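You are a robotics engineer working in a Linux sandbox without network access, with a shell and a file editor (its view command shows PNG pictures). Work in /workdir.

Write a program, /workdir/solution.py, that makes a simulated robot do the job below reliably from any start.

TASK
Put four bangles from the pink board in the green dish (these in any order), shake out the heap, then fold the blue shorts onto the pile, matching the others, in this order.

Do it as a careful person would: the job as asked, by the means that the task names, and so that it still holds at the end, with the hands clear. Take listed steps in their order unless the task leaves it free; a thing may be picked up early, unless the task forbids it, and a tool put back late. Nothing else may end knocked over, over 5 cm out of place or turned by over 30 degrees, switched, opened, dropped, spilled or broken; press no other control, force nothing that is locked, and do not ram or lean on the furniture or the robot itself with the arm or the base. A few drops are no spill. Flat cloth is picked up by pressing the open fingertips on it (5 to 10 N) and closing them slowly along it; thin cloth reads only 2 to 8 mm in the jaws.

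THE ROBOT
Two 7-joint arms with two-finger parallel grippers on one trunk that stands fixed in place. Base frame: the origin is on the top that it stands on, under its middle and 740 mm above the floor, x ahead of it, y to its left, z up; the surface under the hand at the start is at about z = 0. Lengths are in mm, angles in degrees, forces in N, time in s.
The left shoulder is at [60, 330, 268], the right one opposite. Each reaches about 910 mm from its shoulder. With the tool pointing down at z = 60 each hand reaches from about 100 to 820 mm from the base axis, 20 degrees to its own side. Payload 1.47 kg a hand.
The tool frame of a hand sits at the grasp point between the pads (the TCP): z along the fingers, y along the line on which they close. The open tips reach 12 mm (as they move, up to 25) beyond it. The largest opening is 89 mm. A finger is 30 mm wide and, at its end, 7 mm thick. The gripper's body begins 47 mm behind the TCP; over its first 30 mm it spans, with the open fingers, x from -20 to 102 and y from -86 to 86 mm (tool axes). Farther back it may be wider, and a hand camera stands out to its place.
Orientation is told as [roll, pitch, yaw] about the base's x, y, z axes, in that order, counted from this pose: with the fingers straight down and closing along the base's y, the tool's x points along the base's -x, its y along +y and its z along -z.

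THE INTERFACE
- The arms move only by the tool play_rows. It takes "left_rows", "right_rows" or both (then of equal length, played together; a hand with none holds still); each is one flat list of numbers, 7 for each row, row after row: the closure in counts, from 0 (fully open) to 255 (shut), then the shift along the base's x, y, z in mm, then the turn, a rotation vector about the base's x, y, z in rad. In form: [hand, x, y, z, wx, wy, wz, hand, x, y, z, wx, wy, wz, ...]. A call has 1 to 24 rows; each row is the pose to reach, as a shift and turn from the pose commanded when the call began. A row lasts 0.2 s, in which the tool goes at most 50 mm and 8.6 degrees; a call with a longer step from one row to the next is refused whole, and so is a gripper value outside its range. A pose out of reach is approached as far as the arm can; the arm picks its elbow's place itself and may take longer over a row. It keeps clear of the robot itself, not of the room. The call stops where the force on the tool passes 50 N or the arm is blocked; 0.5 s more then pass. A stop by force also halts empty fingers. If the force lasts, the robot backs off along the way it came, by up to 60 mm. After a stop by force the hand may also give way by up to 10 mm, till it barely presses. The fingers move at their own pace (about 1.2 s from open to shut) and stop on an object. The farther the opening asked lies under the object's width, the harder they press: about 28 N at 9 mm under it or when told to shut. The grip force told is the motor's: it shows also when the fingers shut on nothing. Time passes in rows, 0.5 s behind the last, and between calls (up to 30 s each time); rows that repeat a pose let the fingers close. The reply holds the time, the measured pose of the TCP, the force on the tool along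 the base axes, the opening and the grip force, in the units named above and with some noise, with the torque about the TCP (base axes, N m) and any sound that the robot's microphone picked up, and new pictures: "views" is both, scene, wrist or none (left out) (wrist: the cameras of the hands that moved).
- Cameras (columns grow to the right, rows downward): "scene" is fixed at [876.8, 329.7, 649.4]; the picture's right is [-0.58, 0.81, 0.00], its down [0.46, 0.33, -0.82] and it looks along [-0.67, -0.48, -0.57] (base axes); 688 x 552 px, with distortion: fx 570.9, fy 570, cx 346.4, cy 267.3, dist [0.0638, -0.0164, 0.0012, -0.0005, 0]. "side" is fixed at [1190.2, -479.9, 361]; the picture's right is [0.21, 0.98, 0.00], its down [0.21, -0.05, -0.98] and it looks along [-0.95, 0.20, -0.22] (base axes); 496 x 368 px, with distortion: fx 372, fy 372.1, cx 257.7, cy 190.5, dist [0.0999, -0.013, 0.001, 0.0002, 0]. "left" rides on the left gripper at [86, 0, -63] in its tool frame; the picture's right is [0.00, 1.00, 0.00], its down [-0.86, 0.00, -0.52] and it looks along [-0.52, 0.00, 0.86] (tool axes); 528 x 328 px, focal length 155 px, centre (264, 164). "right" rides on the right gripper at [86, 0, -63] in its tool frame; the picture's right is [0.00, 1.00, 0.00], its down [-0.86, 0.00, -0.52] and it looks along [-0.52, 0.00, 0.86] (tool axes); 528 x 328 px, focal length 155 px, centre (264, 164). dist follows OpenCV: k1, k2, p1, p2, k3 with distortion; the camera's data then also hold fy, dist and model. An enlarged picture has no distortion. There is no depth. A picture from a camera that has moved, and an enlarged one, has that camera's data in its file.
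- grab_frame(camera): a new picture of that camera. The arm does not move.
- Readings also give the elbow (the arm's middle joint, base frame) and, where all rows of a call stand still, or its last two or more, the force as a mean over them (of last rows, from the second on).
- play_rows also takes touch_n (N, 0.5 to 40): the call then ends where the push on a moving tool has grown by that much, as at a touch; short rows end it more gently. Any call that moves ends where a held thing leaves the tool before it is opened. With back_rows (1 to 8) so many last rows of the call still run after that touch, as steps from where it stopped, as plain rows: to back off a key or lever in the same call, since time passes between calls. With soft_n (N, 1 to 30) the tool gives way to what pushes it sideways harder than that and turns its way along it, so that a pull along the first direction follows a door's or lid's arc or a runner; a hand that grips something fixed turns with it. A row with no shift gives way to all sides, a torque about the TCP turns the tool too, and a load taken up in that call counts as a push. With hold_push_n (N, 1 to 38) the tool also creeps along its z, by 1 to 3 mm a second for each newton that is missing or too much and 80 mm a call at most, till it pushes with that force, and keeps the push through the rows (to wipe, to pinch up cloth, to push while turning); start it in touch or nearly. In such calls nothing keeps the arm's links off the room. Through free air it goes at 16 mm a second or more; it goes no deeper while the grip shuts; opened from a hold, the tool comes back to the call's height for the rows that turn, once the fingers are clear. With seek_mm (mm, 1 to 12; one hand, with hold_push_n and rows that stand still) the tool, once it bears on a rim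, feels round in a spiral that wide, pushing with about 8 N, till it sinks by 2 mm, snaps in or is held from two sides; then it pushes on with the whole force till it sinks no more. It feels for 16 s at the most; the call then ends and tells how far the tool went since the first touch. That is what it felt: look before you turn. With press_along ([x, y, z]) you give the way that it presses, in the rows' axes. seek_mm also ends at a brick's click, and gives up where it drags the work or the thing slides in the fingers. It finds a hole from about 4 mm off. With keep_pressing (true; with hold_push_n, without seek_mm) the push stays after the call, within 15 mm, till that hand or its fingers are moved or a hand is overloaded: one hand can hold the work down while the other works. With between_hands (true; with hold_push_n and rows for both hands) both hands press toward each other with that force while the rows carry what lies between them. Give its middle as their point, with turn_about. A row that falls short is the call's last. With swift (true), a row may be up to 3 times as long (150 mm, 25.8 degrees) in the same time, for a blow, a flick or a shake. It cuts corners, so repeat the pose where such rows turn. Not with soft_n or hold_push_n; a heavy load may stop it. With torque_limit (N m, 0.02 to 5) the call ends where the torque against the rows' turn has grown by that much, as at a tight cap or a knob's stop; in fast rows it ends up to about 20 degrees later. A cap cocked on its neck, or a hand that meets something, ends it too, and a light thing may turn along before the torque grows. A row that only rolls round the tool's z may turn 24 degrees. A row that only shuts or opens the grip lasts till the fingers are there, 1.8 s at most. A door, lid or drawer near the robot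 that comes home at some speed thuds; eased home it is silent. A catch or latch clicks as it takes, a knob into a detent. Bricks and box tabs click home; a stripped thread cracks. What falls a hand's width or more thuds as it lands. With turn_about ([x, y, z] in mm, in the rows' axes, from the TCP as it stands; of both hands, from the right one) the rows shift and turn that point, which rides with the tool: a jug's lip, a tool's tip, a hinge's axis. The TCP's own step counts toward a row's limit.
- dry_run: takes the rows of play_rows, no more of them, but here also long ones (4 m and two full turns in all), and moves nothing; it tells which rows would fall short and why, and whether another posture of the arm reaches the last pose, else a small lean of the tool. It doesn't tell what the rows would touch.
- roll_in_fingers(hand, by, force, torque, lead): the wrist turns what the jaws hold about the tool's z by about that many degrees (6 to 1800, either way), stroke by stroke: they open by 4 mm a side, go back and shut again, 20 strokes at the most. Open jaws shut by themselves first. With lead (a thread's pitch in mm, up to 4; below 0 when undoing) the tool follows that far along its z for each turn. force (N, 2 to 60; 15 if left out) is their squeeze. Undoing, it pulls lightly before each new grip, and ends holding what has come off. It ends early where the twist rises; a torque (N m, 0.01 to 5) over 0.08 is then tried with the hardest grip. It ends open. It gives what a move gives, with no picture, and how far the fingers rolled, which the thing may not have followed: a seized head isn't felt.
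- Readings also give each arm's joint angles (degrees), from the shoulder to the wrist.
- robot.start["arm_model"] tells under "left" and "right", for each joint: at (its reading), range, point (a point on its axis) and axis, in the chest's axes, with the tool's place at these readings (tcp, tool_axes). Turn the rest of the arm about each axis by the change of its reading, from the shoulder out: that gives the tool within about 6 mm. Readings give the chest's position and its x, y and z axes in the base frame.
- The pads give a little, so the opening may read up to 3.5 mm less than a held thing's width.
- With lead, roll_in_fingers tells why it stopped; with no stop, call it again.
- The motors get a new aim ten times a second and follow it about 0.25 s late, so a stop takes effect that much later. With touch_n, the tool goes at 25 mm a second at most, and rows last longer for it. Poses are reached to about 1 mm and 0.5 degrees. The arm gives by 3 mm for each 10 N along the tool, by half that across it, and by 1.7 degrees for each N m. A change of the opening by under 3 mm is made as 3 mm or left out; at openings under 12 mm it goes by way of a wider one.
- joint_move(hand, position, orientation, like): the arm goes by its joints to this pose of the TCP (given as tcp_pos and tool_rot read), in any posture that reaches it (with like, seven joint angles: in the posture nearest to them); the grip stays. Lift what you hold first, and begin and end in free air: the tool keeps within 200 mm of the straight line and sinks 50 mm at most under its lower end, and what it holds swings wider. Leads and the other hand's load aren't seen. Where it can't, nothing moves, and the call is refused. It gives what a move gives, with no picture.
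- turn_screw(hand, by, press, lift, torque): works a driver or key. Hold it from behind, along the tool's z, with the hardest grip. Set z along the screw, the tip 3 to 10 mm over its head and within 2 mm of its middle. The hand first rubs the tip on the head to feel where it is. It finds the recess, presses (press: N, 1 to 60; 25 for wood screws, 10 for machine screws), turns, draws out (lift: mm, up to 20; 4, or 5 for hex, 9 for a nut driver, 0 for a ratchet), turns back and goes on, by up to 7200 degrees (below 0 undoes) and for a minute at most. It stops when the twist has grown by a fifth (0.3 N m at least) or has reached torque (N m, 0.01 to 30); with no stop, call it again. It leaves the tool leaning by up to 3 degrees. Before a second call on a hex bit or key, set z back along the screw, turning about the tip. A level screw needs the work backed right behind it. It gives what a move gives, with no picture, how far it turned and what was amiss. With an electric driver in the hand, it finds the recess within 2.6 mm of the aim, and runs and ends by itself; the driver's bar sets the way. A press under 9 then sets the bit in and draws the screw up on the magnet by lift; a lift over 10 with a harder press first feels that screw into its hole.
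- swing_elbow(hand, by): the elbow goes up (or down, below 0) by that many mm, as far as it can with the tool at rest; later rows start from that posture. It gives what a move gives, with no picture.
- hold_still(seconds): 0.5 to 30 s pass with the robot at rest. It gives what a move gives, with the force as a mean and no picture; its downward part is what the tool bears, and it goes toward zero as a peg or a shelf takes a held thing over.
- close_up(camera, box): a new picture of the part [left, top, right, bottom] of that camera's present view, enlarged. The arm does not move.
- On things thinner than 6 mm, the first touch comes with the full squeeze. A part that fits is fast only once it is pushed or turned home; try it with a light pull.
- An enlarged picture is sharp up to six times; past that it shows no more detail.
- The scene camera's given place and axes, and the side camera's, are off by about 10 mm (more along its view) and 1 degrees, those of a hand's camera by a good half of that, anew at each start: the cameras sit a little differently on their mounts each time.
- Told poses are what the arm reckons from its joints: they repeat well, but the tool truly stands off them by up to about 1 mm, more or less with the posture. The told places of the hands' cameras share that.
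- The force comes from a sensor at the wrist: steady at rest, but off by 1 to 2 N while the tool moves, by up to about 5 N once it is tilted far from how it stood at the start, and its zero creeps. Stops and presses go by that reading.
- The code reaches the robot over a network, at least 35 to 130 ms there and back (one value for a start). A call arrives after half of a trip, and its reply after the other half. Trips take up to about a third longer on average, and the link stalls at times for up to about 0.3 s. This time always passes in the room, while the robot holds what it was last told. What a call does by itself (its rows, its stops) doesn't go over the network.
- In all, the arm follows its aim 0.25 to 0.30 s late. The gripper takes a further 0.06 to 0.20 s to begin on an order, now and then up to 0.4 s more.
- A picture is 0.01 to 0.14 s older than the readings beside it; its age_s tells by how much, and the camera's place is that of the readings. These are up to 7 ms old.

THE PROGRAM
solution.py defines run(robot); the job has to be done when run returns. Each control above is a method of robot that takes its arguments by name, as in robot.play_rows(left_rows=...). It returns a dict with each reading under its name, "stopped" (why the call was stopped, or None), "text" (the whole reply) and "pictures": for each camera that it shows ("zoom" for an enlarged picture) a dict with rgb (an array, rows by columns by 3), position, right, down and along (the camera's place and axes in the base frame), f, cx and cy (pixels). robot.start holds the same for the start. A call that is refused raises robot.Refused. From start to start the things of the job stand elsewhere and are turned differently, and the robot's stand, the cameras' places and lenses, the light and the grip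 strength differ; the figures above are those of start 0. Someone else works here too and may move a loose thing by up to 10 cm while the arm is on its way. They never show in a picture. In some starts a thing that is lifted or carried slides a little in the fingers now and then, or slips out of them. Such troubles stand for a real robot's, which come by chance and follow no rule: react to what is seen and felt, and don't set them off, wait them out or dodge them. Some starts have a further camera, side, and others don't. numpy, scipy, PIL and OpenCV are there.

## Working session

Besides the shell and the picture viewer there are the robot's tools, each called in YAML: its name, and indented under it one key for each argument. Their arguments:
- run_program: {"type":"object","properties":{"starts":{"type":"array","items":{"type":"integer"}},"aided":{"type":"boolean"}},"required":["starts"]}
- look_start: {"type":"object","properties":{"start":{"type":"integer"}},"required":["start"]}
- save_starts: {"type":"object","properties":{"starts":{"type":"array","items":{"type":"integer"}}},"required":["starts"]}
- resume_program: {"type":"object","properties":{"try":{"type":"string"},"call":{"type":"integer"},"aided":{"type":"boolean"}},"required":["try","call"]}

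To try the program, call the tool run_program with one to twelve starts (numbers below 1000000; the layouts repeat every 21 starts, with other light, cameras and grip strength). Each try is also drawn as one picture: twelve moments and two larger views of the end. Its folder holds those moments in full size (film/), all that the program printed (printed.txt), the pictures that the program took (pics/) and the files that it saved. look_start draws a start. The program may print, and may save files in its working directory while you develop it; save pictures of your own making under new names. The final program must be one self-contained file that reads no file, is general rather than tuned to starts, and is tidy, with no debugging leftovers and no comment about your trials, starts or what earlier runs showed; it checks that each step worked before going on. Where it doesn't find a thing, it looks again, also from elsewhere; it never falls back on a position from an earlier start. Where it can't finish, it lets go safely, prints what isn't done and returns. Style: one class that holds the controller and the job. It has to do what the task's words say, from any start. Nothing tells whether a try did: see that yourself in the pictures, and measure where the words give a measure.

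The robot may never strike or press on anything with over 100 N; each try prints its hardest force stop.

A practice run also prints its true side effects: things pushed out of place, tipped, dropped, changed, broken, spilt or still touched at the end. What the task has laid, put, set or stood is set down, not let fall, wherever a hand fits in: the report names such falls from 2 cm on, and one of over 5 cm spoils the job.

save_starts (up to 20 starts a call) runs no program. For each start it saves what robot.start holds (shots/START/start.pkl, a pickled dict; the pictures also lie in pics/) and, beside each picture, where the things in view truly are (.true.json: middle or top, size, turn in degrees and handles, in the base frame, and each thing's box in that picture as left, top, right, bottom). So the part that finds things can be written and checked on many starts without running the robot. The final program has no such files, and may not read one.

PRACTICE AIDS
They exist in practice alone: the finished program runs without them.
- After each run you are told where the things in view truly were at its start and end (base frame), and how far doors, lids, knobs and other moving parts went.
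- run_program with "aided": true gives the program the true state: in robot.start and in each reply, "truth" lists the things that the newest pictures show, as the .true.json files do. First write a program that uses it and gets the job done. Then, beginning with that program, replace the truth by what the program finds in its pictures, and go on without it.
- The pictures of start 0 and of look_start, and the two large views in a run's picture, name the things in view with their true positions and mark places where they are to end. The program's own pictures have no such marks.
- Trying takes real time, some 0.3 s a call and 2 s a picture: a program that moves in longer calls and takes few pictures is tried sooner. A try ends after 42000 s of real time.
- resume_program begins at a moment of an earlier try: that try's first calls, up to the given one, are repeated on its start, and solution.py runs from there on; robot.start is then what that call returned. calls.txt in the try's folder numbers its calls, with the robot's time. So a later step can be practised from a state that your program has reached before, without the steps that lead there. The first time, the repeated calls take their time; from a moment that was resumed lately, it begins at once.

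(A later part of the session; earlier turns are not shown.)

```bash
cd /workdir; sed -n 1,330p src/job.py
```

```text
"""Put the bangles in the dish, shake out the shorts and fold them onto the pile.

Lengths are in mm and angles in degrees, in the robot's base frame.
"""
from functools import partial
from itertools import combinations

import cv2
import numpy as np
from scipy.ndimage import minimum_filter1d
from scipy.optimize import least_squares
from scipy.spatial.transform import Rotation

HANDS = ("left", "right")
SIDE = {"left": -1, "right": 1}
SHOULDER = {"left": np.array([60.0, 330.0]), "right": np.array([60.0, -330.0])}
DOWN = np.diag([-1.0, 1.0, -1.0])
UP = np.array([0.0, 0.0, 1.0])
OPEN = 89.0
TABLE_FRONT = 600.0
HANGER = np.array([420.0, -420.0, 630.0])

BANGLES = 4
ASIDES = (0.0, 100.0, -200.0)
RING_RADIUS = 26.5
RING_HEIGHT = 14.0
DISH_SIDE = 145.0
DISH_RIM = 30.0
DISH_CELL = 46.0
PILE_TOP = 43.0
PILE_LENGTH = 280.0
PILE_WIDTH = 319.0
WAIST = 375.0
RISE = 285.0
BITE = 40.0
ATTEMPTS = 14
PATIENCE = 2400.0


def unit(angle):
    return np.array([np.cos(np.radians(angle)), np.sin(np.radians(angle)), 0.0])


def heading(vector):
    return float(np.degrees(np.arctan2(vector[1], vector[0])))


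def wrap(angle, middle=0.0, period=360.0):
    return (angle - middle + period / 2) % period + middle - period / 2


def at(point, z):
    return np.array([point[0], point[1], z], float)


def apart(a, b):
    return float(np.hypot(a[0] - b[0], a[1] - b[1]))


def tool(spin, lean=0.0, toward=0.0):
    """A hand pointing down, turned by spin, its fingers then leant toward a heading."""
    tilt = Rotation.from_rotvec(unit(toward - 90) * np.radians(lean))
    return (tilt * Rotation.from_euler("z", spin, degrees=True)).as_matrix() @ DOWN


class Job:
    def __init__(self, robot):
        self.robot = robot
        self.now = robot.start
        self.troubles = (RuntimeError, robot.Refused)
        self.opening = {hand: OPEN for hand in HANDS}
        self.mount = {hand: np.zeros(6) for hand in HANDS}
        self.white = {}
        self.dish = None
        self.stored = []
        self.pile = None
        self.tried = []
        self.laid_end = None

    # Readings

    def position(self, hand):
        return np.array(self.now[hand + "_tcp_pos"], float)

    def rotation(self, hand):
        turn = Rotation.from_euler("xyz", self.now[hand + "_tool_rot"], degrees=True)
        return turn.as_matrix() @ DOWN

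    def spin(self, hand):
        """A hand's turn about the vertical, counted the way round that its wrist is wound."""
        bearing = heading(self.position(hand)[:2] - SHOULDER[hand])
        wound = SIDE[hand] * self.now[hand + "_joint angles"][6]
        return wrap(heading(self.rotation(hand)[:, 1]) - 90, bearing + 180 - wound / 2)

    def force(self, hand):
        return np.array(self.now[hand + "_force"], float)

    def gap(self, hand):
        return self.now[hand + "_finger_gap"]

    def holds(self, hand):
        return self.opening[hand] == 0 and self.gap(hand) > 0.8

    def require_hold(self, *hands):
        for hand in hands:
            if not self.holds(hand):
                raise RuntimeError(f"the {hand} hand holds nothing")

    # Motion

    @staticmethod
    def counts(opening):
        return float(np.clip(255 * (1 - opening / OPEN), 0, 255))

    @staticmethod
    def between(start, goal, step, turn):
        """Poses from start to goal, for the same hands, no more than step and turn apart."""
        spans = {hand: (goal[hand][0] - p, Rotation.from_matrix(goal[hand][1] @ r.T).as_rotvec())
                 for hand, (p, r) in start.items()}
        count = max(max(np.linalg.norm(shift) / step, np.degrees(np.linalg.norm(w)) / turn)
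                    for shift, w in spans.values())
        count = max(1, int(np.ceil(count)))
        return [{hand: (start[hand][0] + shift * k / count,
                        Rotation.from_rotvec(w * k / count).as_matrix() @ start[hand][1])
                 for hand, (shift, w) in spans.items()} for k in range(1, count + 1)]

    def poses(self, hands):
        return {hand: (self.position(hand), self.rotation(hand)) for hand in hands}

    def play(self, poses, **options):
        rows = {}
        for hand, (p0, r0) in self.poses(poses[0]).items():
            rows[hand + "_rows"] = [
                float(value) for pose in poses
                for value in (self.counts(self.opening[hand]), *(pose[hand][0] - p0),
                              *Rotation.from_matrix(pose[hand][1] @ r0.T).as_rotvec())]
        self.now = self.robot.play_rows(views="none", **rows, **options)
        return self.now["stopped"]

    def follow(self, waypoints, step=48.0, rest=0, **options):
        """Go through waypoints, each a dict of hand: (position, rotation or None).

        With touch_n, tell whether something was touched; any other stop is an error.
        """
        last = self.poses(waypoints[0])
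        path = []
        for waypoint in waypoints:
            goal = {hand: (np.array(p, float), last[hand][1] if r is None else r)
                    for hand, (p, r) in waypoint.items()}
            path += self.between(last, goal, step, 8.3)
            last = goal
        path += [last] * rest
        while path:
            bridge = self.between(self.poses(last), path[0], 49.5, 8.5)[:-1][:12]
            count = 24 - len(bridge)
            if len(bridge) == 12:
                raise RuntimeError("a pose is out of reach")
            stopped = self.play(bridge + path[:count], **options)
            if stopped and "touch_n" in options and "changed by" in stopped:
                return True
            if stopped:
                raise RuntimeError(stopped)
            path = path[count:]
        return False

    def move(self, hand, position, rotation=None, **options):
        return self.follow([{hand: (position, rotation)}], **options)

    def shift(self, hand, by, **options):
        return self.move(hand, self.position(hand) + by, **options)

    def travel(self, hand, position, spin, lean=0.0, toward=0.0, rest=1):
        """Go through free air to a pose, ending with the elbow up and the wrist unflipped."""
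        rotation = tool(spin, lean, toward)
        joints = self.now[hand + "_joint angles"]
        if abs(joints[2]) > 20 or abs(joints[4]) > 80 or joints[5] < 10 or joints[1] < -30:
            self.by_joints(hand, position, spin, rotation)
        self.follow(self.turning_way(hand, position, spin, lean, toward), rest=rest)
        if abs(self.now[hand + "_joint angles"][2]) > 40:
            self.by_joints(hand, position, spin, rotation)

    def by_joints(self, hand, position, spin, rotation):
        bearing = heading(np.array(position[:2]) - SHOULDER[hand])
        like = [SIDE[hand] * bearing, 0, 0, 110, 0, 70, SIDE[hand] * wrap(bearing + 180 - spin)]
        angles = Rotation.from_matrix(rotation @ DOWN).as_euler("xyz", degrees=True)
        try:
            self.now = self.robot.joint_move(hand=hand, position=[float(v) for v in position],
                                             orientation=angles.tolist(), like=like)
        except self.robot.Refused as refusal:
            print("going straight, as the joint move was refused:", refusal)

    def turning_way(self, hand, position, spin, lean=0.0, toward=0.0):
        """Waypoints to a pose which turn the hand the way round that its wrist allows."""
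        way = [{hand: (position, tool(spin, lean, toward))}]
        if abs(spin - self.spin(hand)) > 150:
            halfway = tool((spin + self.spin(hand)) / 2, lean, toward)
            way.insert(0, {hand: ((self.position(hand) + position) / 2, halfway)})
        return way

    def jaws(self, hands, opening, **options):
        self.opening.update({hand: opening for hand in hands})
        self.play([self.poses(hands)], **options)

    def shut(self, hands, **options):
        """Close the jaws on cloth, and afresh where they stall before the grip is firm."""
        slack = list(hands)
        for attempt in range(7):
            if attempt:
                self.jaws(slack, max(self.gap(hand) for hand in slack) + 7)
            for opening in (4.0, 0.0):
                self.jaws(slack, opening, **options)
            slack = [hand for hand in slack if self.now[hand + "_grasp_force"] < 14]
            if not slack:
                return

    def feel_down(self, hand, point, rotation=None):
        """Lower a hand until it feels the cloth; a touch right at the outset may be a jolt."""
        for _ in range(2):
            height = self.position(hand)[2]
            if not self.move(hand, at(point, 4), rotation, step=10, touch_n=4):
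                raise RuntimeError(f"the {hand} hand felt no cloth")
            if self.position(hand)[2] < height - 14:
                return

    def touch(self, hand, point, rotation=None):
        self.move(hand, at(point, 58 + self.ground(point)), rotation, step=40, rest=1)
        self.feel_down(hand, point)

    def pinch(self, targets, opening, height=0.0, least=2.2, inward=0.0):
        """Press the open fingertips on cloth and gather it; targets is hand: (point, rotation).

        A hand that catches less than least tries again, shifted by inward.
        """
        for _ in range(3):
            self.opening.update({hand: opening for hand in targets})
            self.follow([{hand: (at(p, height + self.ground(p) + z), r) for hand, (p, r) in targets.items()}
                         for z in (100, 58)], step=40, rest=1)
            for hand, (point, rotation) in targets.items():
                if apart(self.position(hand), point) > 12:
                    raise RuntimeError(f"the {hand} hand does not reach the cloth")
                self.feel_down(hand, point, rotation)
            self.shut(list(targets), hold_push_n=7, press_along=[0, 0, -1])
            targets = {hand: (p + inward, r) for hand, (p, r) in targets.items() if self.gap(hand) < least}
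            if not targets:
                return
            self.jaws(list(targets), 20.0)
        raise RuntimeError("the fingers catch too little cloth")

    def slide(self, point, spin, goal, turned=0.0):
        """Press the right hand's open fingers on the shorts and slide them over the table."""
        self.opening["right"] = 80.0
        self.travel("right", at(point, 120), spin, rest=0)
        self.touch("right", point)
        self.move("right", at(goal, self.position("right")[2]), tool(spin + turned), step=15,
                  hold_push_n=6, press_along=[0, 0, -1])
        self.jaws(["right"], OPEN)
        self.shift("right", 100 * UP)

    # Pictures

    def view(self, hand, around=None, size=None):
        """A picture of a hand's camera, enlarged to size mm around a point if one is given."""
        whole = self.balanced(self.robot.grab_frame(camera=hand)["pictures"][hand], hand)
        if around is None:
            return whole
        half = whole["focal"] * size / 2 / np.linalg.norm(around - whole["origin"])
        limit = np.array(whole["rgb"].shape[1::-1])
        middle = np.clip(self.pixels(whole, around), 20, limit - 20)
        box = [*np.maximum(middle - half, 0), *np.minimum(middle + half, limit)]
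        reply = self.robot.close_up(camera=hand, box=[int(v) for v in box])
        return self.balanced(reply["pictures"]["zoom"], hand)

    def balanced(self, picture, hand):
        """A picture with its camera's data, scaled so that the table is a grey of 1."""
        rgb = picture["rgb"].astype(np.float32)
        smooth = cv2.blur(rgb, (5, 5))[::4, ::4].reshape(-1, 3) + 1
        light = smooth.mean(axis=1)
        bright = light > 0.45 * np.percentile(light, 95)
        light, tints = light[bright], (smooth / light[:, None])[bright]
        white = self.white.setdefault(hand, np.median(tints, axis=0))
        grey = np.abs(tints - white).sum(axis=1) < 0.08
        if grey.mean() > 0.15:
            white, light = np.median(tints[grey], axis=0), light[grey]
        return {"rgb": rgb / (white * np.median(light)).astype(np.float32), "hand": hand,
                "origin": np.array(picture["position"], float),
                "axes": np.array([picture[k] for k in ("right", "down", "along")], float).T,
                "focal": picture["f"], "centre": np.array([picture["cx"], picture["cy"]])}

    def camera(self, view):
        """The camera's place and axes, with what is known about its mount put right."""
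        mount = self.mount[view["hand"]]
        turn = Rotation.from_rotvec(np.radians(mount[3:])).as_matrix()
        return view["origin"] + view["axes"] @ mount[:3], view["axes"] @ turn

    def pixels(self, view, points):
        origin, axes = self.camera(view)
        local = (np.asarray(points) - origin) @ axes
        return view["centre"] + view["focal"] * local[..., :2] / np.maximum(local[..., 2:], 1e-3)

    def rays(self, view, pixels):
        origin, axes = self.camera(view)
        local = (np.asarray(pixels, float) - view["centre"]) / view["focal"]
        rays = np.concatenate([local, np.ones_like(local[..., :1])], axis=-1) @ axes.T
        return origin, rays / np.linalg.norm(rays, axis=-1, keepdims=True)

    def sample(self, view, points):
        pixels = self.pixels(view, points).astype(np.float32)
        return cv2.remap(view["rgb"], pixels, None, cv2.INTER_LINEAR)

    def plan(self, view, middle, reach, z):
        """The level plane at height z, a pixel to the mm, x along the rows; and its first point."""
        first = np.array(middle[:2], float) - reach
        x, y = np.meshgrid(*(np.arange(2 * reach) + c for c in first))
        return self.sample(view, np.stack([x, y, np.full_like(x, z)], axis=-1)), first

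    @staticmethod
    def colours(image, blur=1.0):
        """Brightness, and the shares by which green exceeds blue and red."""
        red, green, blue = cv2.split(cv2.GaussianBlur(image, (0, 0), blur))
        total = red + green + blue + 0.15
        return total / 3, (green - blue) / total, (green - red) / total

    @classmethod
    def denim(cls, image):
        light, over_blue, over_red = cls.colours(image)
        return (light > 0.13) & (over_red - over_blue > 0.065) & (over_blue < -0.02)

    @staticmethod
    def border(mask, least):
        """The outline of a mask's largest patch in steps of a pixel; None if under least pixels."""
```

```bash
cd /workdir; sed -n 330,830p src/job.py
```

```text
        """The outline of a mask's largest patch in steps of a pixel; None if under least pixels."""
        found = cv2.findContours(mask.astype(np.uint8), cv2.RETR_EXTERNAL, cv2.CHAIN_APPROX_NONE)[0]
        largest = max(found, key=cv2.contourArea, default=None)
        if largest is None or cv2.contourArea(largest) < least:
            return None
        points = largest[:, 0].astype(float)
        points = sum(np.roll(points, k, axis=0) for k in (-1, 0, 1)) / 3
        length = np.cumsum(np.linalg.norm(points - np.roll(points, 1, axis=0), axis=1))
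        marks = np.arange(length[-1])
        return np.stack([np.interp(marks, length, p, period=length[-1]) for p in points.T], axis=1)

    @staticmethod
    def depth(point, outline):
        """How far a point lies inside an outline; below 0 outside."""
        return cv2.pointPolygonTest(outline[:, :2].astype(np.float32), (float(point[0]), float(point[1])), True)

    @staticmethod
    def corners(outline, span, widest):
        """The indices and angles of an outline's convex corners."""
        back, ahead = ((np.roll(outline, k, axis=0) - outline)[:, :2] @ [1, 1j] for k in (span, -span))
        angles = np.angle(ahead * back.conj(), deg=True) % 360
        sharpest = angles == minimum_filter1d(angles, 2 * span + 1, mode="wrap")
        indices = np.flatnonzero(sharpest & (angles < widest))
        return indices, angles[indices]

    def overlook(self, point, height, spin=180.0, size=None):
        """Look down on a point with the right hand's camera, clear of its fingers."""
        outward = at(point, 0) - 68 * unit(spin - 180) - at(SHOULDER["right"], 0)
        place = at(SHOULDER["right"], height) + outward * max(1, 260 / np.linalg.norm(outward))
        self.opening["right"] = OPEN
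        self.travel("right", place, spin, 14, spin - 180)
        return self.view("right", None if size is None else at(point, 0), size)

    # The things on the board

    def find_rings(self, view, middle, reach):
        """The middles of the golden rings; what belongs to one ring does not count toward another."""
        image, first = self.plan(view, middle, reach, RING_HEIGHT)
        light, over_blue, over_red = self.colours(image)
        gold = np.clip((over_blue - 0.045) / 0.04, 0, 1) * (light > 0.2) * (over_red < 0.01)
        gold = gold.astype(np.float32)
        off = np.abs(np.hypot(*np.mgrid[-40:41, -40:41]) - RING_RADIUS)
        line, band = (kernel / kernel.sum() for kernel in (1.0 * (off < 0.6), np.exp(-off ** 2 / 50)))
        hollow = cv2.blur(gold, (11, 11)) < 0.5
        rings = []
        while True:
            wide = cv2.dilate(gold, cv2.getStructuringElement(cv2.MORPH_ELLIPSE, (9, 9)))
            match, closed = (cv2.filter2D(source, -1, kernel, borderType=cv2.BORDER_CONSTANT)
                             for source, kernel in ((gold, band), (wide, line)))
            match *= hollow & (closed > 0.7)
            if match.max() < 0.15:
                return [ring for ring in rings if ring[0] < TABLE_FRONT]
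            place = cv2.minMaxLoc(match)[3]
            rings.append(at(first + place, RING_HEIGHT))
            cv2.circle(gold, place, int(RING_RADIUS), 0, 11)
            hollow[max(place[1] - 14, 0):place[1] + 15, max(place[0] - 14, 0):place[0] + 15] = False

    def find_dish(self, view, middle, reach):
        """The middle of the dish's rim and the heading of a side; its olive image in a bangle is left out."""
        image, first = self.plan(view, middle, reach, DISH_RIM)
        light, over_blue, over_red = self.colours(image)
        green = (over_red > 0.035) & (over_blue > -0.005) & (over_blue < 0.11) & (light > 0.16)
        green = cv2.morphologyEx(green.astype(np.uint8), cv2.MORPH_OPEN, np.ones((3, 3), np.uint8))
        count, labels = cv2.connectedComponents(cv2.dilate(green, np.ones((25, 25), np.uint8)))
        for label in range(1, count):
            points = np.argwhere((labels == label) & (green > 0))[:, ::-1].astype(np.float32)
            centre, sides, angle = cv2.minAreaRect(points)
            if all(DISH_SIDE - 12 < side < DISH_SIDE + 25 for side in sides):
                return at(first + centre, DISH_RIM), wrap(angle, 0, 90)
        return None

    def find_pile(self, view, middle, reach):
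        """The corner where the top garment's two folds meet, and the heading of its long edge."""
        image, first = self.plan(view, middle, reach, PILE_TOP - 5)
        light, over_blue, over_red = self.colours(image, 2.0)
        cream = (light > 0.6) & (over_blue > 0.014) & (over_red > -0.04) & (over_red < 0.01)
        cream = cv2.morphologyEx(cream.astype(np.uint8), cv2.MORPH_OPEN, np.ones((15, 15), np.uint8))
        outline = self.border(cream, 45000)
        if outline is None:
            return None
        outline = outline + first
        angle = wrap(cv2.minAreaRect(outline.astype(np.float32))[2], 0, 90)
        for _ in range(3):
            along, across = outline @ unit(angle)[:2], outline @ unit(angle + 90)[:2]
            front, side = np.percentile(along, 95), np.percentile(across, 5)
            on_front = (along > front - 14) & (across > side + 25) & (across < side + 210)
            on_side = (across < side + 14) & (along < front - 25) & (along > front - 240)
            if min(on_front.sum(), on_side.sum()) < 90:
                return None
            slopes = (np.polyfit(along[on_side], across[on_side], 1)[0],
                      -np.polyfit(across[on_front], along[on_front], 1)[0])
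            point = (np.median(along[on_front]) * unit(angle)
                     + np.median(across[on_side]) * unit(angle + 90))
            angle += np.degrees(np.mean(slopes))
        return at(point, PILE_TOP - 5), angle

    def calibrate(self, views):
        """Fit the right camera's mount so that several views agree on the things of the board."""
        marks, sightings = [], []
        for view in views:
            things = self.find_dish(view, (450, -80), 400), self.find_pile(view, (260, 0), 340)
            for point in self.find_rings(view, (450, -120), 340) + [t[0] for t in things if t]:
                known = [k for k, mark in enumerate(marks) if np.linalg.norm(mark - point) < 30]
                if not known:
                    marks.append(point)
                sightings.append((view, known[0] if known else len(marks) - 1, self.pixels(view, point)))
        if not sightings:
            return
        marks = np.array(marks)

        def misfit(x):
            self.mount["right"], places = x[:6], x[6:].reshape(-1, 3)
            errors = [(self.pixels(view, places[k]) - pixel) / view["focal"] * 300
                      for view, k, pixel in sightings]
            return np.concatenate([*errors, x[:6] / [5, 5, 10, 0.7, 0.7, 0.7], (places - marks)[:, 2] / 3])

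        start = np.concatenate([self.mount["right"], marks.ravel()])
        self.mount["right"] = least_squares(misfit, start, loss="soft_l1", f_scale=1.5, max_nfev=15).x[:6]

    # The shorts in the pictures

    def cloth_outline(self, view, middle, reach, z=8.0):
        """The outline of the shorts, which lie z above the table or the pile."""
        image, first = self.plan(view, middle, reach, z)
        outline = self.border(self.denim(image), 4000)
        if outline is None:
            return None
        outline = np.column_stack([outline + first, np.zeros(len(outline))])
        origin = self.camera(view)[0]
        raised = outline + (at(origin, 0) - outline) * PILE_TOP / (origin[2] - z)
        return np.where(self.ground(raised)[:, None] > 0, raised, outline)

    def ground(self, points):
        """The height of the pile's top where points lie over it, and 0 elsewhere."""
        if self.pile is None:
            return np.zeros(np.shape(points)[:-1])
        corner, angle = self.pile
        along, across = ((np.asarray(points) - corner) @ unit(angle + a) for a in (180, 90))
        return PILE_TOP * ((along > -10) & (along < PILE_LENGTH + 10) & (across > -10) & (across < PILE_WIDTH))

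    def band_likeness(self, view, tip, along, inward):
        """How much the cloth beside an edge looks like the waistband: smooth, with a single row of
        stitches near the edge and a double row farther in."""
        s, t = np.meshgrid(np.arange(10.0, 58.0), np.arange(2.0, 58.0))
        likeness = -2.0
        for slope in np.linspace(-0.3, 0.3, 9):
            offsets = s[..., None] * along + (t + slope * (s - 34))[..., None] * inward
            strip = self.sample(view, at(tip, 8 + self.ground(tip)) + offsets)
            if self.denim(strip)[8:44].mean() < 0.9:
                continue
            light = np.log(cv2.blur(strip.sum(axis=2), (5, 1)) + 0.05)
            single, double = self.dark_rows(light, 2, 4) / 0.008, self.dark_rows(light, 6, 7) / 0.018
            stitching = max(min(single[row], double[row + 19:row + 25].max()) for row in range(8, 22))
            shading = np.ptp(np.percentile(cv2.medianBlur(light[6:46, :34], 5), [4, 96]))
            likeness = max(likeness, min(stitching, 1.5) - max(shading - 0.18, 0) / 0.3)
        return likeness

    @staticmethod
    def dark_rows(light, width, span):
        """How much darker each row, blurred to a width, is than the rows span above and below it."""
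        light = cv2.blur(light, (1, width))
        darkness = np.minimum(np.roll(light, span, axis=0), np.roll(light, -span, axis=0)) - light
        return np.clip(darkness, -0.015, 0.04).mean(axis=1)

    def waist_corners(self, view, middle, reach):
        """Corners as (likeness to the waist's, tip, way of the waist, way of the side)."""
        outline = self.cloth_outline(view, middle, reach)
        if outline is None:
            return []
        found = []
        for index, angle in zip(*self.corners(outline, 18, 130)):
            for sign in (1, -1):
                around = np.roll(outline, -index, axis=0)
                waist, side = around[sign * np.arange(8, 66)], around[-sign * np.arange(8, 30)]
                along = unit(heading(waist[-15:].mean(axis=0) - waist[:15].mean(axis=0)))
                inward = np.cross(UP, along)
                inward *= np.sign((side[-1] - around[0]) @ inward)
                tip = np.median(waist @ inward) * inward + np.median(side @ along) * along
                beside = np.array([[tip - 14 * along + 20 * inward, tip + 20 * along - 14 * inward]])
                if self.sample(view, beside).mean(axis=2).min() > 0.4:
                    flare = np.clip(self.depth(tip + 58 * inward, outline), -8, 8)
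                    likeness = (self.band_likeness(view, tip, along, inward) + flare / 25
                                + np.exp(-np.ptp(waist @ inward) / 5) / 2 - abs(angle - 95) / 80)
                    found.append((likeness, tip, along, inward))
        return found

    def hanging(self, view):
        """Where a picture shows the hanging shorts, lit or in shade, and not the pale sky behind them."""
        light, over_blue, over_red = self.colours(view["rgb"])
        blue = (light > 0.1) & (over_red - over_blue > np.interp(light, (0.9, 1.3), (0.06, 0.08)))
        blue &= over_blue < -0.015
        return cv2.morphologyEx(blue.astype(np.uint8), cv2.MORPH_CLOSE, np.ones((5, 5)))

    def find_free_corner(self, views):
        """The waist's other corner, where the silhouettes of the hanging shorts agree on a tip."""
        top = self.position("right")
        sights = []
        for view in views:
            outline = self.border(self.hanging(view), 1500)
            if outline is None:
                continue
            distance = np.linalg.norm(view["origin"] - top + WAIST * UP)
            indices, angles = self.corners(outline, max(5, int(18 * view["focal"] / distance)), 145)
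            tips = outline[indices]
            inside = np.all((tips > 4) & (tips < np.array(view["rgb"].shape[1::-1]) - 5), axis=1)
            if inside.any():
                sights.append((*self.rays(view, tips[inside]), np.minimum((160 - angles[inside]) / 60, 1)))
        best, corner = 0.85, None
        for (a, first, _), (b, second, _) in combinations(sights, 2):
            for ray in first:
                for other in second:
                    s, t = np.linalg.lstsq(np.stack([ray, -other], axis=1), b - a, rcond=None)[0]
                    point = (a + s * ray + b + t * other) / 2
                    if not (WAIST - 85 < top[2] - point[2] < WAIST + 5 and 40 < apart(point, top) < 160
                            and ray @ other < 0.96):
                        continue
                    support = sum(
                        np.max(weights * np.exp(-np.sum(np.cross(rays, point - origin) ** 2, axis=1) / 250))
                        for origin, rays, weights in sights)
                    if support > best:
                        best, corner = support, point
        return corner

    @staticmethod
    def in_seam_terms(outline, waist, angle):
        """An outline in two columns: down the middle seam from the waist, and to the seam's left."""
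        return (outline - waist) @ np.array([unit(angle), unit(angle + 90)]).T

    def find_seam(self, view, waist):
        """A point and the heading of the stitched line that runs forward from about the waist's middle."""
        levels, offsets = np.arange(50.0, 250.0, 2), np.arange(-64.0, 64.0)
        best = (0.0, None, None)
        for angle in range(-22, 23):
            points = at(waist, 4) + levels[:, None, None] * unit(angle) + offsets[:, None] * unit(angle + 90)
            light = np.log(cv2.blur(self.sample(view, points).sum(axis=2), (1, 5)) + 0.05)
            darkness = np.minimum(light[:, :-8], light[:, 8:]) - light[:, 4:-4]
            score = np.clip(darkness, -0.02, 0.03).mean(axis=0)
            if score.max() > best[0]:
                best = score.max(), waist + offsets[4 + score.argmax()] * unit(angle + 90), angle
        return best[1:] if best[0] > 0.008 else None

    def measure_open(self, view):
        """The waist's middle, the seam's heading and the outline in their terms, or None."""
        outline = self.cloth_outline(view, (380, -380), 450)
        if outline is None:
            return None
        rear = np.percentile(outline[:, 0], 8)
        right, left = self.sides(outline, rear + 70)
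        seam = self.find_seam(view, np.array([rear, (left - right) / 2, 0]))
        if seam is None:
            return None
        waist, angle = seam
        along, across = self.in_seam_terms(outline, waist, angle).T
        on_waist = (np.abs(across) < 50) & (along < 100)
        if on_waist.sum() < 50:
            return None
        waist = waist + np.median(along[on_waist]) * unit(angle)
        shape = self.in_seam_terms(outline, waist, angle)
        if min(self.sides(shape, 40)) < 135 or min(self.sides(shape, RISE + 50)) < 180:
            return None
        return waist, angle, shape

    @staticmethod
    def sides(shape, level):
        """How far an outline in the seam's terms reaches to the right and to the left at a level."""
        beyond = shape[:, 0] > level
        cut = shape[beyond != np.roll(beyond, 1), 1]
        return (-cut.min(), cut.max()) if len(cut) else (0.0, 0.0)

    def between_legs(self, shape, lowest):
        """The lowest level at which the fingers span the gap between the legs; its middle and width."""
        for level in np.arange(lowest, RISE, -10):
            bare = [across for across in range(-70, 71) if self.depth((level, across), shape) < 0]
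            if len(bare) < 68:
                return level, np.mean(bare or [0]), len(bare)
        raise RuntimeError("the legs lie too far apart")

    def measure_halved(self, view):
        """Where the two folds are to meet, the middle fold's heading, the width there and at most."""
        outline = self.cloth_outline(view, (380, -330), 400, z=15.0)
        if outline is None:
            return None
        rear = np.percentile(outline[:, 0], 3)
        cuts = [outline[np.abs(outline[:, 0] - rear - s) < 3] for s in range(40, 290, 20)]
        if min(len(cut) for cut in cuts) < 2:
            return None
        edge = np.array([cut[cut[:, 1].argmin()] for cut in cuts])
        angle = np.degrees(np.arctan(np.polyfit(edge[:, 0], edge[:, 1], 1)[0]))
        relative = outline - edge.mean(axis=0)
        along, across = relative @ unit(angle), relative @ unit(angle + 90)
        on_waist = (along < -60) & (across > 25) & (across < WAIST / 2 - 35)
        if on_waist.sum() < 50:
            return None
        fold = np.median(along[on_waist]) + PILE_LENGTH
        cut, band = (across[np.abs(along - s) < 8] for s in (fold, fold - PILE_LENGTH + 30))
        if min(len(cut), len(band)) < 2 or not (220 < np.ptp(cut) < 320 and 120 < np.ptp(band) < 235):
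            return None
        corner = edge.mean(axis=0) + fold * unit(angle) + cut.min() * unit(angle + 90)
        return corner, angle, np.ptp(cut), across.max() - cut.min()

    def measure_folded(self, view):
        """How far the shorts reach beyond the pile's front, rear, right and left edges, or None."""
        corner, angle = self.pile
        image, first = self.plan(view, corner, 450, PILE_TOP + 10)
        outline = self.border(self.denim(image), 4000)
        if outline is None:
            return None
        along, across = self.in_seam_terms(np.insert(outline + first, 2, 0, axis=1), corner, angle).T
        return np.array([along.max(), -PILE_LENGTH - along.min(), -across.min(), across.max() - PILE_WIDTH])

    # The bangles

    def survey(self, aside=0.0):
        """Look over the board, or aside of it, from several places; give the bangles outside the dish."""
        places = [((420, aside - 270), 300, 150), ((370, aside + 30), 380, 190), ((480, aside - 50), 220, 260)]
        views = [self.overlook(*place) for place in places]
        if self.dish is None:
            self.calibrate(views)
        self.locate_pile(views)
        self.dish = next(filter(None, (self.find_dish(view, (450, -80), 400) for view in views)), self.dish)
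        if self.dish is None:
            raise RuntimeError("the dish is not in sight")
        self.inspect_dish()
        loose = []
        for view in views:
            for ring in self.find_rings(view, (380, 2 * aside - 200), 450):
                if not self.in_dish(ring) and all(apart(ring, other) > 35 for other in loose):
                    loose.append(ring)
        return loose

    def locate_pile(self, views):
        """Note where the pile lies, if that is not known yet or it has been moved."""
        sighted = [pile for pile in (self.find_pile(view, (260, 0), 340) for view in views) if pile]
        if sighted:
            pile = tuple(np.median(part, axis=0) for part in zip(*sighted))
            if self.pile is None or apart(pile[0], self.pile[0]) > 10 or abs(pile[1] - self.pile[1]) > 3:
                self.pile = pile

    def in_dish(self, point):
        middle, angle = self.dish
        return max(abs((point - middle) @ unit(angle + a)) for a in (0, 90)) < DISH_SIDE / 2

    def seated(self, ring):
        """Whether a bangle lies flat in a corner of the dish and leaves room for the others."""
        middle, angle = self.dish
        return any(apart(ring, middle + DISH_CELL * unit(angle + a)) < 9 for a in (45, 135, -45, -135))

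    def inspect_dish(self):
        """Look at the dish from right above it, and note where bangles lie in it."""
        for height in (170, 300):
            spin = wrap(heading(self.dish[0][:2] - SHOULDER["right"]) + 180, 180)
            view = self.overlook(self.dish[0], height, spin, size=1.8 * height)
            dish = self.find_dish(view, self.dish[0], 220)
            if dish:
                self.dish = dish
                self.stored = [ring - dish[0] for ring in self.find_rings(view, dish[0], 120)
                               if self.in_dish(ring)]
                return
        raise RuntimeError("the dish is not where it was")

    def clearance(self, point, rings):
        """The distance from a point to the nearest thing on the board."""
        boxes = [(*self.dish, [DISH_SIDE / 2, DISH_SIDE / 2])]
        if self.pile:
            corner, angle = self.pile
            middle = corner - PILE_LENGTH / 2 * unit(angle) + PILE_WIDTH / 2 * unit(angle + 90)
            boxes.append((middle, angle, [PILE_LENGTH / 2 + 12, PILE_WIDTH / 2 + 12]))
        gaps = [apart(point, ring) - RING_RADIUS - 3 for ring in rings]
        for middle, angle, half in boxes:
            local = np.abs([(point - middle) @ unit(angle + a) for a in (0, 90)])
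            gaps.append(np.linalg.norm(np.maximum(local - half, 0)))
        return min(gaps)

    def take_bangle(self, ring, rings, side, spin):
        """Pinch a bangle's wall; side is where the hand is to be of it once it is turned to spin."""
        for _ in range(3):
            others = [other for other in rings if apart(other, ring) > 35]
            bearing = heading(ring[:2] - SHOULDER["right"])
            turn = max((t for t in range(-180, 180, 15) if 25 < spin + t - bearing < 335),
                       key=lambda t: min(self.clearance(ring + 50 * unit(side + t), others), 34) - abs(t) / 40)
            self.opening["right"] = 30.0
            self.travel("right", at(ring + RING_RADIUS * unit(side + turn), 105), spin + turn)
            rings = [seen for seen in self.find_rings(self.view("right"), ring, 170) if not self.seated(seen)]
            expected, ring = ring, min(rings, key=lambda seen: apart(seen, ring), default=None)
            if ring is None:
                return False
            if apart(ring, expected) < 12:
                break
        else:
            return False
        wall = ring + RING_RADIUS * unit(side + turn)
        self.move("right", at(wall, 56), step=30)
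        self.move("right", at(wall, 16), step=10, touch_n=3)
        if self.position("right")[2] < 38:
            self.shift("right", 7 * UP)
            self.jaws(["right"], 0.0)
        self.move("right", at(wall, 80), step=30)
        return self.holds("right")

    def set_bangle(self, cell, spin):
        """Carry the held bangle low to the dish, and set it down in the corner that lies at heading cell."""
        taken = self.position("right"), self.spin("right")
        for _ in range(3):
            middle, angle = self.dish
            turn = wrap(angle + 45 - cell, 0, 90)
            place = middle + (DISH_CELL - RING_RADIUS) * unit(cell + turn)
            self.follow(self.turning_way("right", at(place, 80), spin + turn), rest=1)
            self.require_hold("right")
            dish = self.find_dish(self.view("right"), middle, 220)
            if dish is None:
                self.follow(self.turning_way("right", *taken))
                raise RuntimeError("the dish is not where it was")
            if apart(dish[0], middle) < 10:
                break
            self.dish = dish
        for nudge in (0, -5, 5, 0):
            spot = place + nudge * unit(cell + turn)
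            self.move("right", at(spot, 70))
            self.move("right", at(spot, 24), step=7, touch_n=3)
            if self.position("right")[2] < 48:
                break
        self.jaws(["right"], 20.0)
        self.move("right", at(spot, 100), step=40)

    def level_bangle(self, ring, rings, cell):
        """Stroke over a bangle just above the dish's rim, so that one which leans there comes to lie flat."""
        if self.in_dish(ring):
            way = unit(heading(self.dish[0] + DISH_CELL * unit(cell) - ring))
        else:
            way = max((unit(a) for a in range(0, 360, 15)), key=lambda way: min(
                self.clearance(ring + 45 * way, rings), TABLE_FRONT - ring[0] - 45 * way[0]))
        start = ring - 62 * way
        self.opening["right"] = 20.0
        self.travel("right", at(start, 105), heading(start[:2] - SHOULDER["right"]) + 180)
        if self.move("right", at(start, DISH_RIM + 33), step=10, touch_n=3):
            self.shift("right", 6 * UP)
        self.shift("right", 72 * way, step=10, touch_n=3)
        self.shift("right", 50 * UP)

    def store_bangles(self):
        loose, fruitless = self.survey(), 0
        for count in range(5 * BANGLES):
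            middle, angle = self.dish
            stored = [middle + offset for offset in self.stored]
            astray = [ring for ring in stored if not self.seated(ring) and count < 3 * BANGLES]
            if len(stored) >= BANGLES and not astray:
                return
            if not astray and not loose:
                if fruitless == len(ASIDES):
                    break
                loose = self.survey(ASIDES[fruitless])
                fruitless = 0 if loose else fruitless + 1
                continue
            ring = astray[0] if astray else loose.pop(int(np.argmin([apart(ring, middle) for ring in loose])))
            cell = max((angle + a for a in (45, 135, -45, -135)), key=lambda a: min(
                [apart(middle + DISH_CELL * unit(a), other) for other in stored if other is not ring] + [55]))
            spin = wrap(cell - 90, 215, 180)
            try:
                if self.take_bangle(ring, loose, cell + 180, spin):
                    self.set_bangle(cell, spin)
                else:
                    self.level_bangle(ring, loose, cell)
            except self.troubles as trouble:
                print("with a bangle:", trouble)
                self.release("right")
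            self.inspect_dish()
        raise RuntimeError(f"only {len(self.stored)} bangles are in the dish")

    # The shorts

    def find_shorts(self):
        """The outline of the shorts, seen from right above them."""
        for middle in ((230, -640), (400, -400), (350, -50)):
            view = self.overlook(middle, 420)
            for look in range(3):
                outline = self.cloth_outline(view, middle, 450)
                if outline is None:
                    break
                expected, middle = middle, (outline.min(axis=0) + outline.max(axis=0)) / 2
                if look == 2 or (look == 1 and apart(middle, expected) < 22):
                    return outline
                size = np.ptp(outline, axis=0).max() + 120
                view = self.overlook(middle, np.clip(size - 80, 260, 440), size=size)
        raise RuntimeError("the shorts are not in sight")

    def within_reach(self, point):
        """Whether the right hand can pinch at a point without meeting anything else."""
        return (205 < apart(point, SHOULDER["right"]) < 700 and -100 < point[0] < TABLE_FRONT - 25
                and self.clearance(point, []) > 25)

    def waist_ends(self, points, size, sighted=0):
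        """Look closely at points; give what may be an end of the waistband there, best first.

        Each comes as the place and the spin for pinching it, and its handedness. A corner needs
        less likeness where an end of the handedness sighted was seen before.
        """
        ends = []
        for point in points:
            view = self.view("right", at(point, self.ground(point)), size)
            for likeness, tip, along, down in self.waist_corners(view, point, size // 2):
                spot = tip + (1 + BITE / 2) * along + 22 * down
```

```bash
cd /workdir; cat src/x.py; cat src/dev.py; cat tools/mk.sh; cat tools/ed.py
```

```text
import os
class Exp(Dev):
    def run(s):
        here = os.getcwd().split("/")[-1]; s.start = int(here.split("start")[1]); s.count = 0
        s.mode = [(0, 0, -85), (0, 30, -76), (0, 0, -62), (1, -40, -90), (2, 32, -82), (2, 32, -64), (2, 0, 15),
                  (3, 62, -78), (3, -5, -5), (3, 8, -32), (3, -32, -66), (3, -55, -82)][s.start]
        Job.run(s); s.rings("FINAL")
    def rings(s, tag):
        r = s.robot.grab_frame(camera="scene"); d = s.T("green")[0]["centre"]
        print(tag, "t=%.0f" % s.now["time"], "dish", I(d[:2]), [I(np.array(t["centre"]) - at(d, 0)) for t in s.T("bangle")])
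    def set_bangle(s, cell, spin):
        s.count += 1
        if s.count - 1 == s.mode[0]:
            m, a = s.dish; p = m + s.mode[1] * unit(a) + s.mode[2] * unit(a + 90) - RING_RADIUS * unit(cell)
            s.follow(s.turning_way("right", at(p, 80), spin), rest=1); s.jaws(["right"], 30.0); s.shift("right", 100 * UP, rest=3)
            s.rings("DROPPED"); raise RuntimeError("test drop")
        super().set_bangle(cell, spin)
    def take_bangle(s, ring, *a):
        r = super().take_bangle(ring, *a); print("TAKE", I(ring[:2] - s.dish[0][:2]), r); return r
    def level_bangle(s, *a):
        super().level_bangle(*a); s.rings("LEVELLED")
    def fold_shorts(s): pass


# ---- development shim ----
import builtins, pickle, time, traceback
def I(a): return np.round(np.array(a, float)).astype(int).tolist()
def print(*a):
    with open("log.txt", "a") as f: builtins.print(*a, file=f)
def which(robot):
    if "scene" not in (robot.start.get("pictures") or {}): return -1
    key = robot.start["pictures"]["scene"]["position"]
    T = {0:(876,329),1:(1043,-297),2:(858,-542),3:(752,-605),4:(780,-446),5:(755,334),6:(687,-925),7:(804,-461),8:(1015,-163),9:(879,-343),10:(1001,-700),11:(1215,164),12:(847,240),13:(881,134),14:(1028,-487),15:(1040,-2),16:(857,87),17:(858,238),18:(1154,-987),19:(846,264)}
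    return min(T, key=lambda k: abs(T[k][0] - key[0]) + abs(T[k][1] - key[1]))

class Spy:
    def __init__(s, robot): s.r = robot; s.start = robot.start; s.Refused = robot.Refused; s.truth = {}; s.n = 0; s.tag = ""; s.calls = 0; s.job = None; s.learn(robot.start)
    def learn(s, r):
        T = r.get("truth") or []
        for name in {t["name"] for t in T}: s.truth[name] = [t for t in T if t["name"] == name]
    def __getattr__(s, name):
        def call(**kw):
            r = getattr(s.r, name)(**kw); s.calls += 1
            if name in ("grab_frame", "close_up"):
                s.learn(r); s.n += 1
                pic = next(iter(r["pictures"].values()))
                pickle.dump({"pic": pic, "truth": r.get("truth"), "cam": kw["camera"], "mount": s.job.mount, "white": s.job.white, "now": {k: v for k, v in s.job.now.items() if k not in ("pictures", "truth")}, "pile": s.job.pile}, open("%02d_%s.pkl" % (s.n, s.tag), "wb"))
            elif name == "joint_move": print("  joint_move", kw["hand"], I(s.job.now[kw["hand"] + "_joint angles"]), "->", I(r[kw["hand"] + "_joint angles"]), r["stopped"])
            elif r.get("stopped") and "changed by" not in r["stopped"]: print("  STOP", r["stopped"][:120])
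            return r
        return call

class Dev(Job):
    def __init__(s, robot):
        super().__init__(Spy(robot)); s.robot.job = s; s.v = which(robot)
    def T(s, name):
        for k, v in s.robot.truth.items():
            if k.startswith(name): return v
    def say(s, tag, hands=HANDS):
        L = s.now
        print(tag, "#%d t=%.0f" % (s.robot.calls, L["time"]), *["| %s p%s f%s g%.1f/%.0f q%s" % (h[0], I(L[h + "_tcp_pos"]), I(L[h + "_force"]), L[h + "_finger_gap"], L[h + "_grasp_force"], I(L[h + "_joint angles"])) for h in hands])
    def show(s, tag, snap=None):
        if snap: s.robot.grab_frame(camera=snap)
        t = s.T("blue")
        if t: t = t[0]; print("  ", tag, "own", I(t["own_corners"]), "neck", I(t["neck"]), "open", t["lies_open"], "top", t["top_z"], "box", I(t["corners"]))
    def jaws(s, hands, *o, **k):
        if s.robot.tag in ("take_bangle", "set_bangle"): print("   jaws", o, "at", I(s.position("right")), s.gap("right"))
        elif o[-1] > 8: s.say("  opening", hands)
        super().jaws(hands, *o, **k)
        if o[-1] == 0 and s.robot.tag != "take_bangle": s.say("  shut", hands)
    def calibrate(s, views):
        t = time.process_time(); super().calibrate(views); print("  mount", s.mount["right"].round(1), "cpu %.1f" % (time.process_time() - t))
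    def survey(s, *a):
        r = super().survey(*a)
        if s.T("bangle"):
            B = [np.array(t["centre"]) for t in s.robot.start["truth"] if t["name"] == "bangle"]
            P = s.T("folded cream")[0]; pc = np.array(P["centre"]) + 140 * unit(P["yaw"] - 90) - 159.5 * unit(P["yaw"])
            print("  rings err", [I(min((x - b for b in B), key=np.linalg.norm)[:2]) for x in r], "pile err", s.pile and (I((s.pile[0] - pc)[:2]), round(s.pile[1] - P["yaw"] + 90, 1)))
        else: print("  rings", I(r), "pile", s.pile)
        return r
    def inspect_dish(s):
        super().inspect_dish()
        print("  dish", I(s.dish[0][:2] - (s.T("green")[0]["centre"][:2] if s.T("green") else 0)), "stored", [I(r[:2]) for r in s.stored])
    def label(s, p):
        if not s.T("blue"): return "?"
        C = np.array(s.T("blue")[0]["own_corners"]); d = [apart(p, x) for x in C]
        return "HHWW"[int(np.argmin(d))] + str(int(min(d)))
    def waist_corners(s, *a):
        r = sorted(super().waist_corners(*a), key=lambda c: -c[0])
        if r and r[0][0] > .6: print("  corners", [(round(float(c[0]), 2), s.label(c[1]), I(c[1][:2])) for c in r[:2] if c[0] > .6])
        return r
    def lift(s, middle):
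        print("PICK", s.robot.tag, s.label(s.position("right")), I(s.position("right")), s.gap("right")); super().lift(middle)
    def find_free_corner(s, views):
        r = super().find_free_corner(views)
        print("  W2", r is not None and I(r), "true", s.T("blue") and I(np.array(s.T("blue")[0]["own_corners"]) - s.position("right"))); return r
    def measure_open(s, view):
        r = super().measure_open(view); print("  open", r and (I(r[0]), round(r[1], 1), [I(s.sides(r[2], l)) for l in (40, 335)])); s.show("flat"); return r
    def measure_halved(s, view):
        r = super().measure_halved(view); print("  halved", r and (I(r[0]), I(r[1:]))); s.show("halved"); return r
    def measure_folded(s, view):
        r = super().measure_folded(view); print("  folded", r is not None and I(r), "pile", I(s.pile[0]), round(s.pile[1], 1)); s.show("end", "scene"); return r

def traced(name):
    inner = getattr(Dev, name)
    def f(s, *a, **k):
        old, s.robot.tag = s.robot.tag, name
        try: return inner(s, *a, **k)
        finally:
            if name not in ("take_bangle", "set_bangle", "survey"): s.say(name)
            s.robot.tag = old
    setattr(Dev, name, f)
for name in "survey take_bangle set_bangle store_bangles pick_corner lift pick_tip take_back pick_up put_down fold_once take_free_corner stretch_and_shake lay_open close_gap halve slide slide_aside fold_onto_pile fold_shorts".split(): traced(name)

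def run(robot):
    job = Exp(robot)
    try: job.run()
    except Exception: print("END", traceback.format_exc()[-600:] if "RuntimeError" not in traceback.format_exc() else traceback.format_exc().splitlines()[-1])
#!/bin/sh
cd /workdir; cat src/job.py src/dev.py src/x.py > solution.py; python3 -c "import solution"
import re
s=open('/workdir/src/job.py').read()
def sub(a,b):
    global s
    assert s.count(a)==1,(s.count(a),a); s=s.replace(a,b)
def method(name,new):
    global s
    m=re.search(r'    def '+name+r'\(.*?(?=\n    def |\n    @|\n    # |\n\ndef run)',s,re.S); assert m,name
    s=s[:m.start()]+(new.strip('\n')+'\n' if new else '')+s[m.end()+(0 if new else 1):]
def save(): open('/workdir/src/job.py','w').write(s)
```

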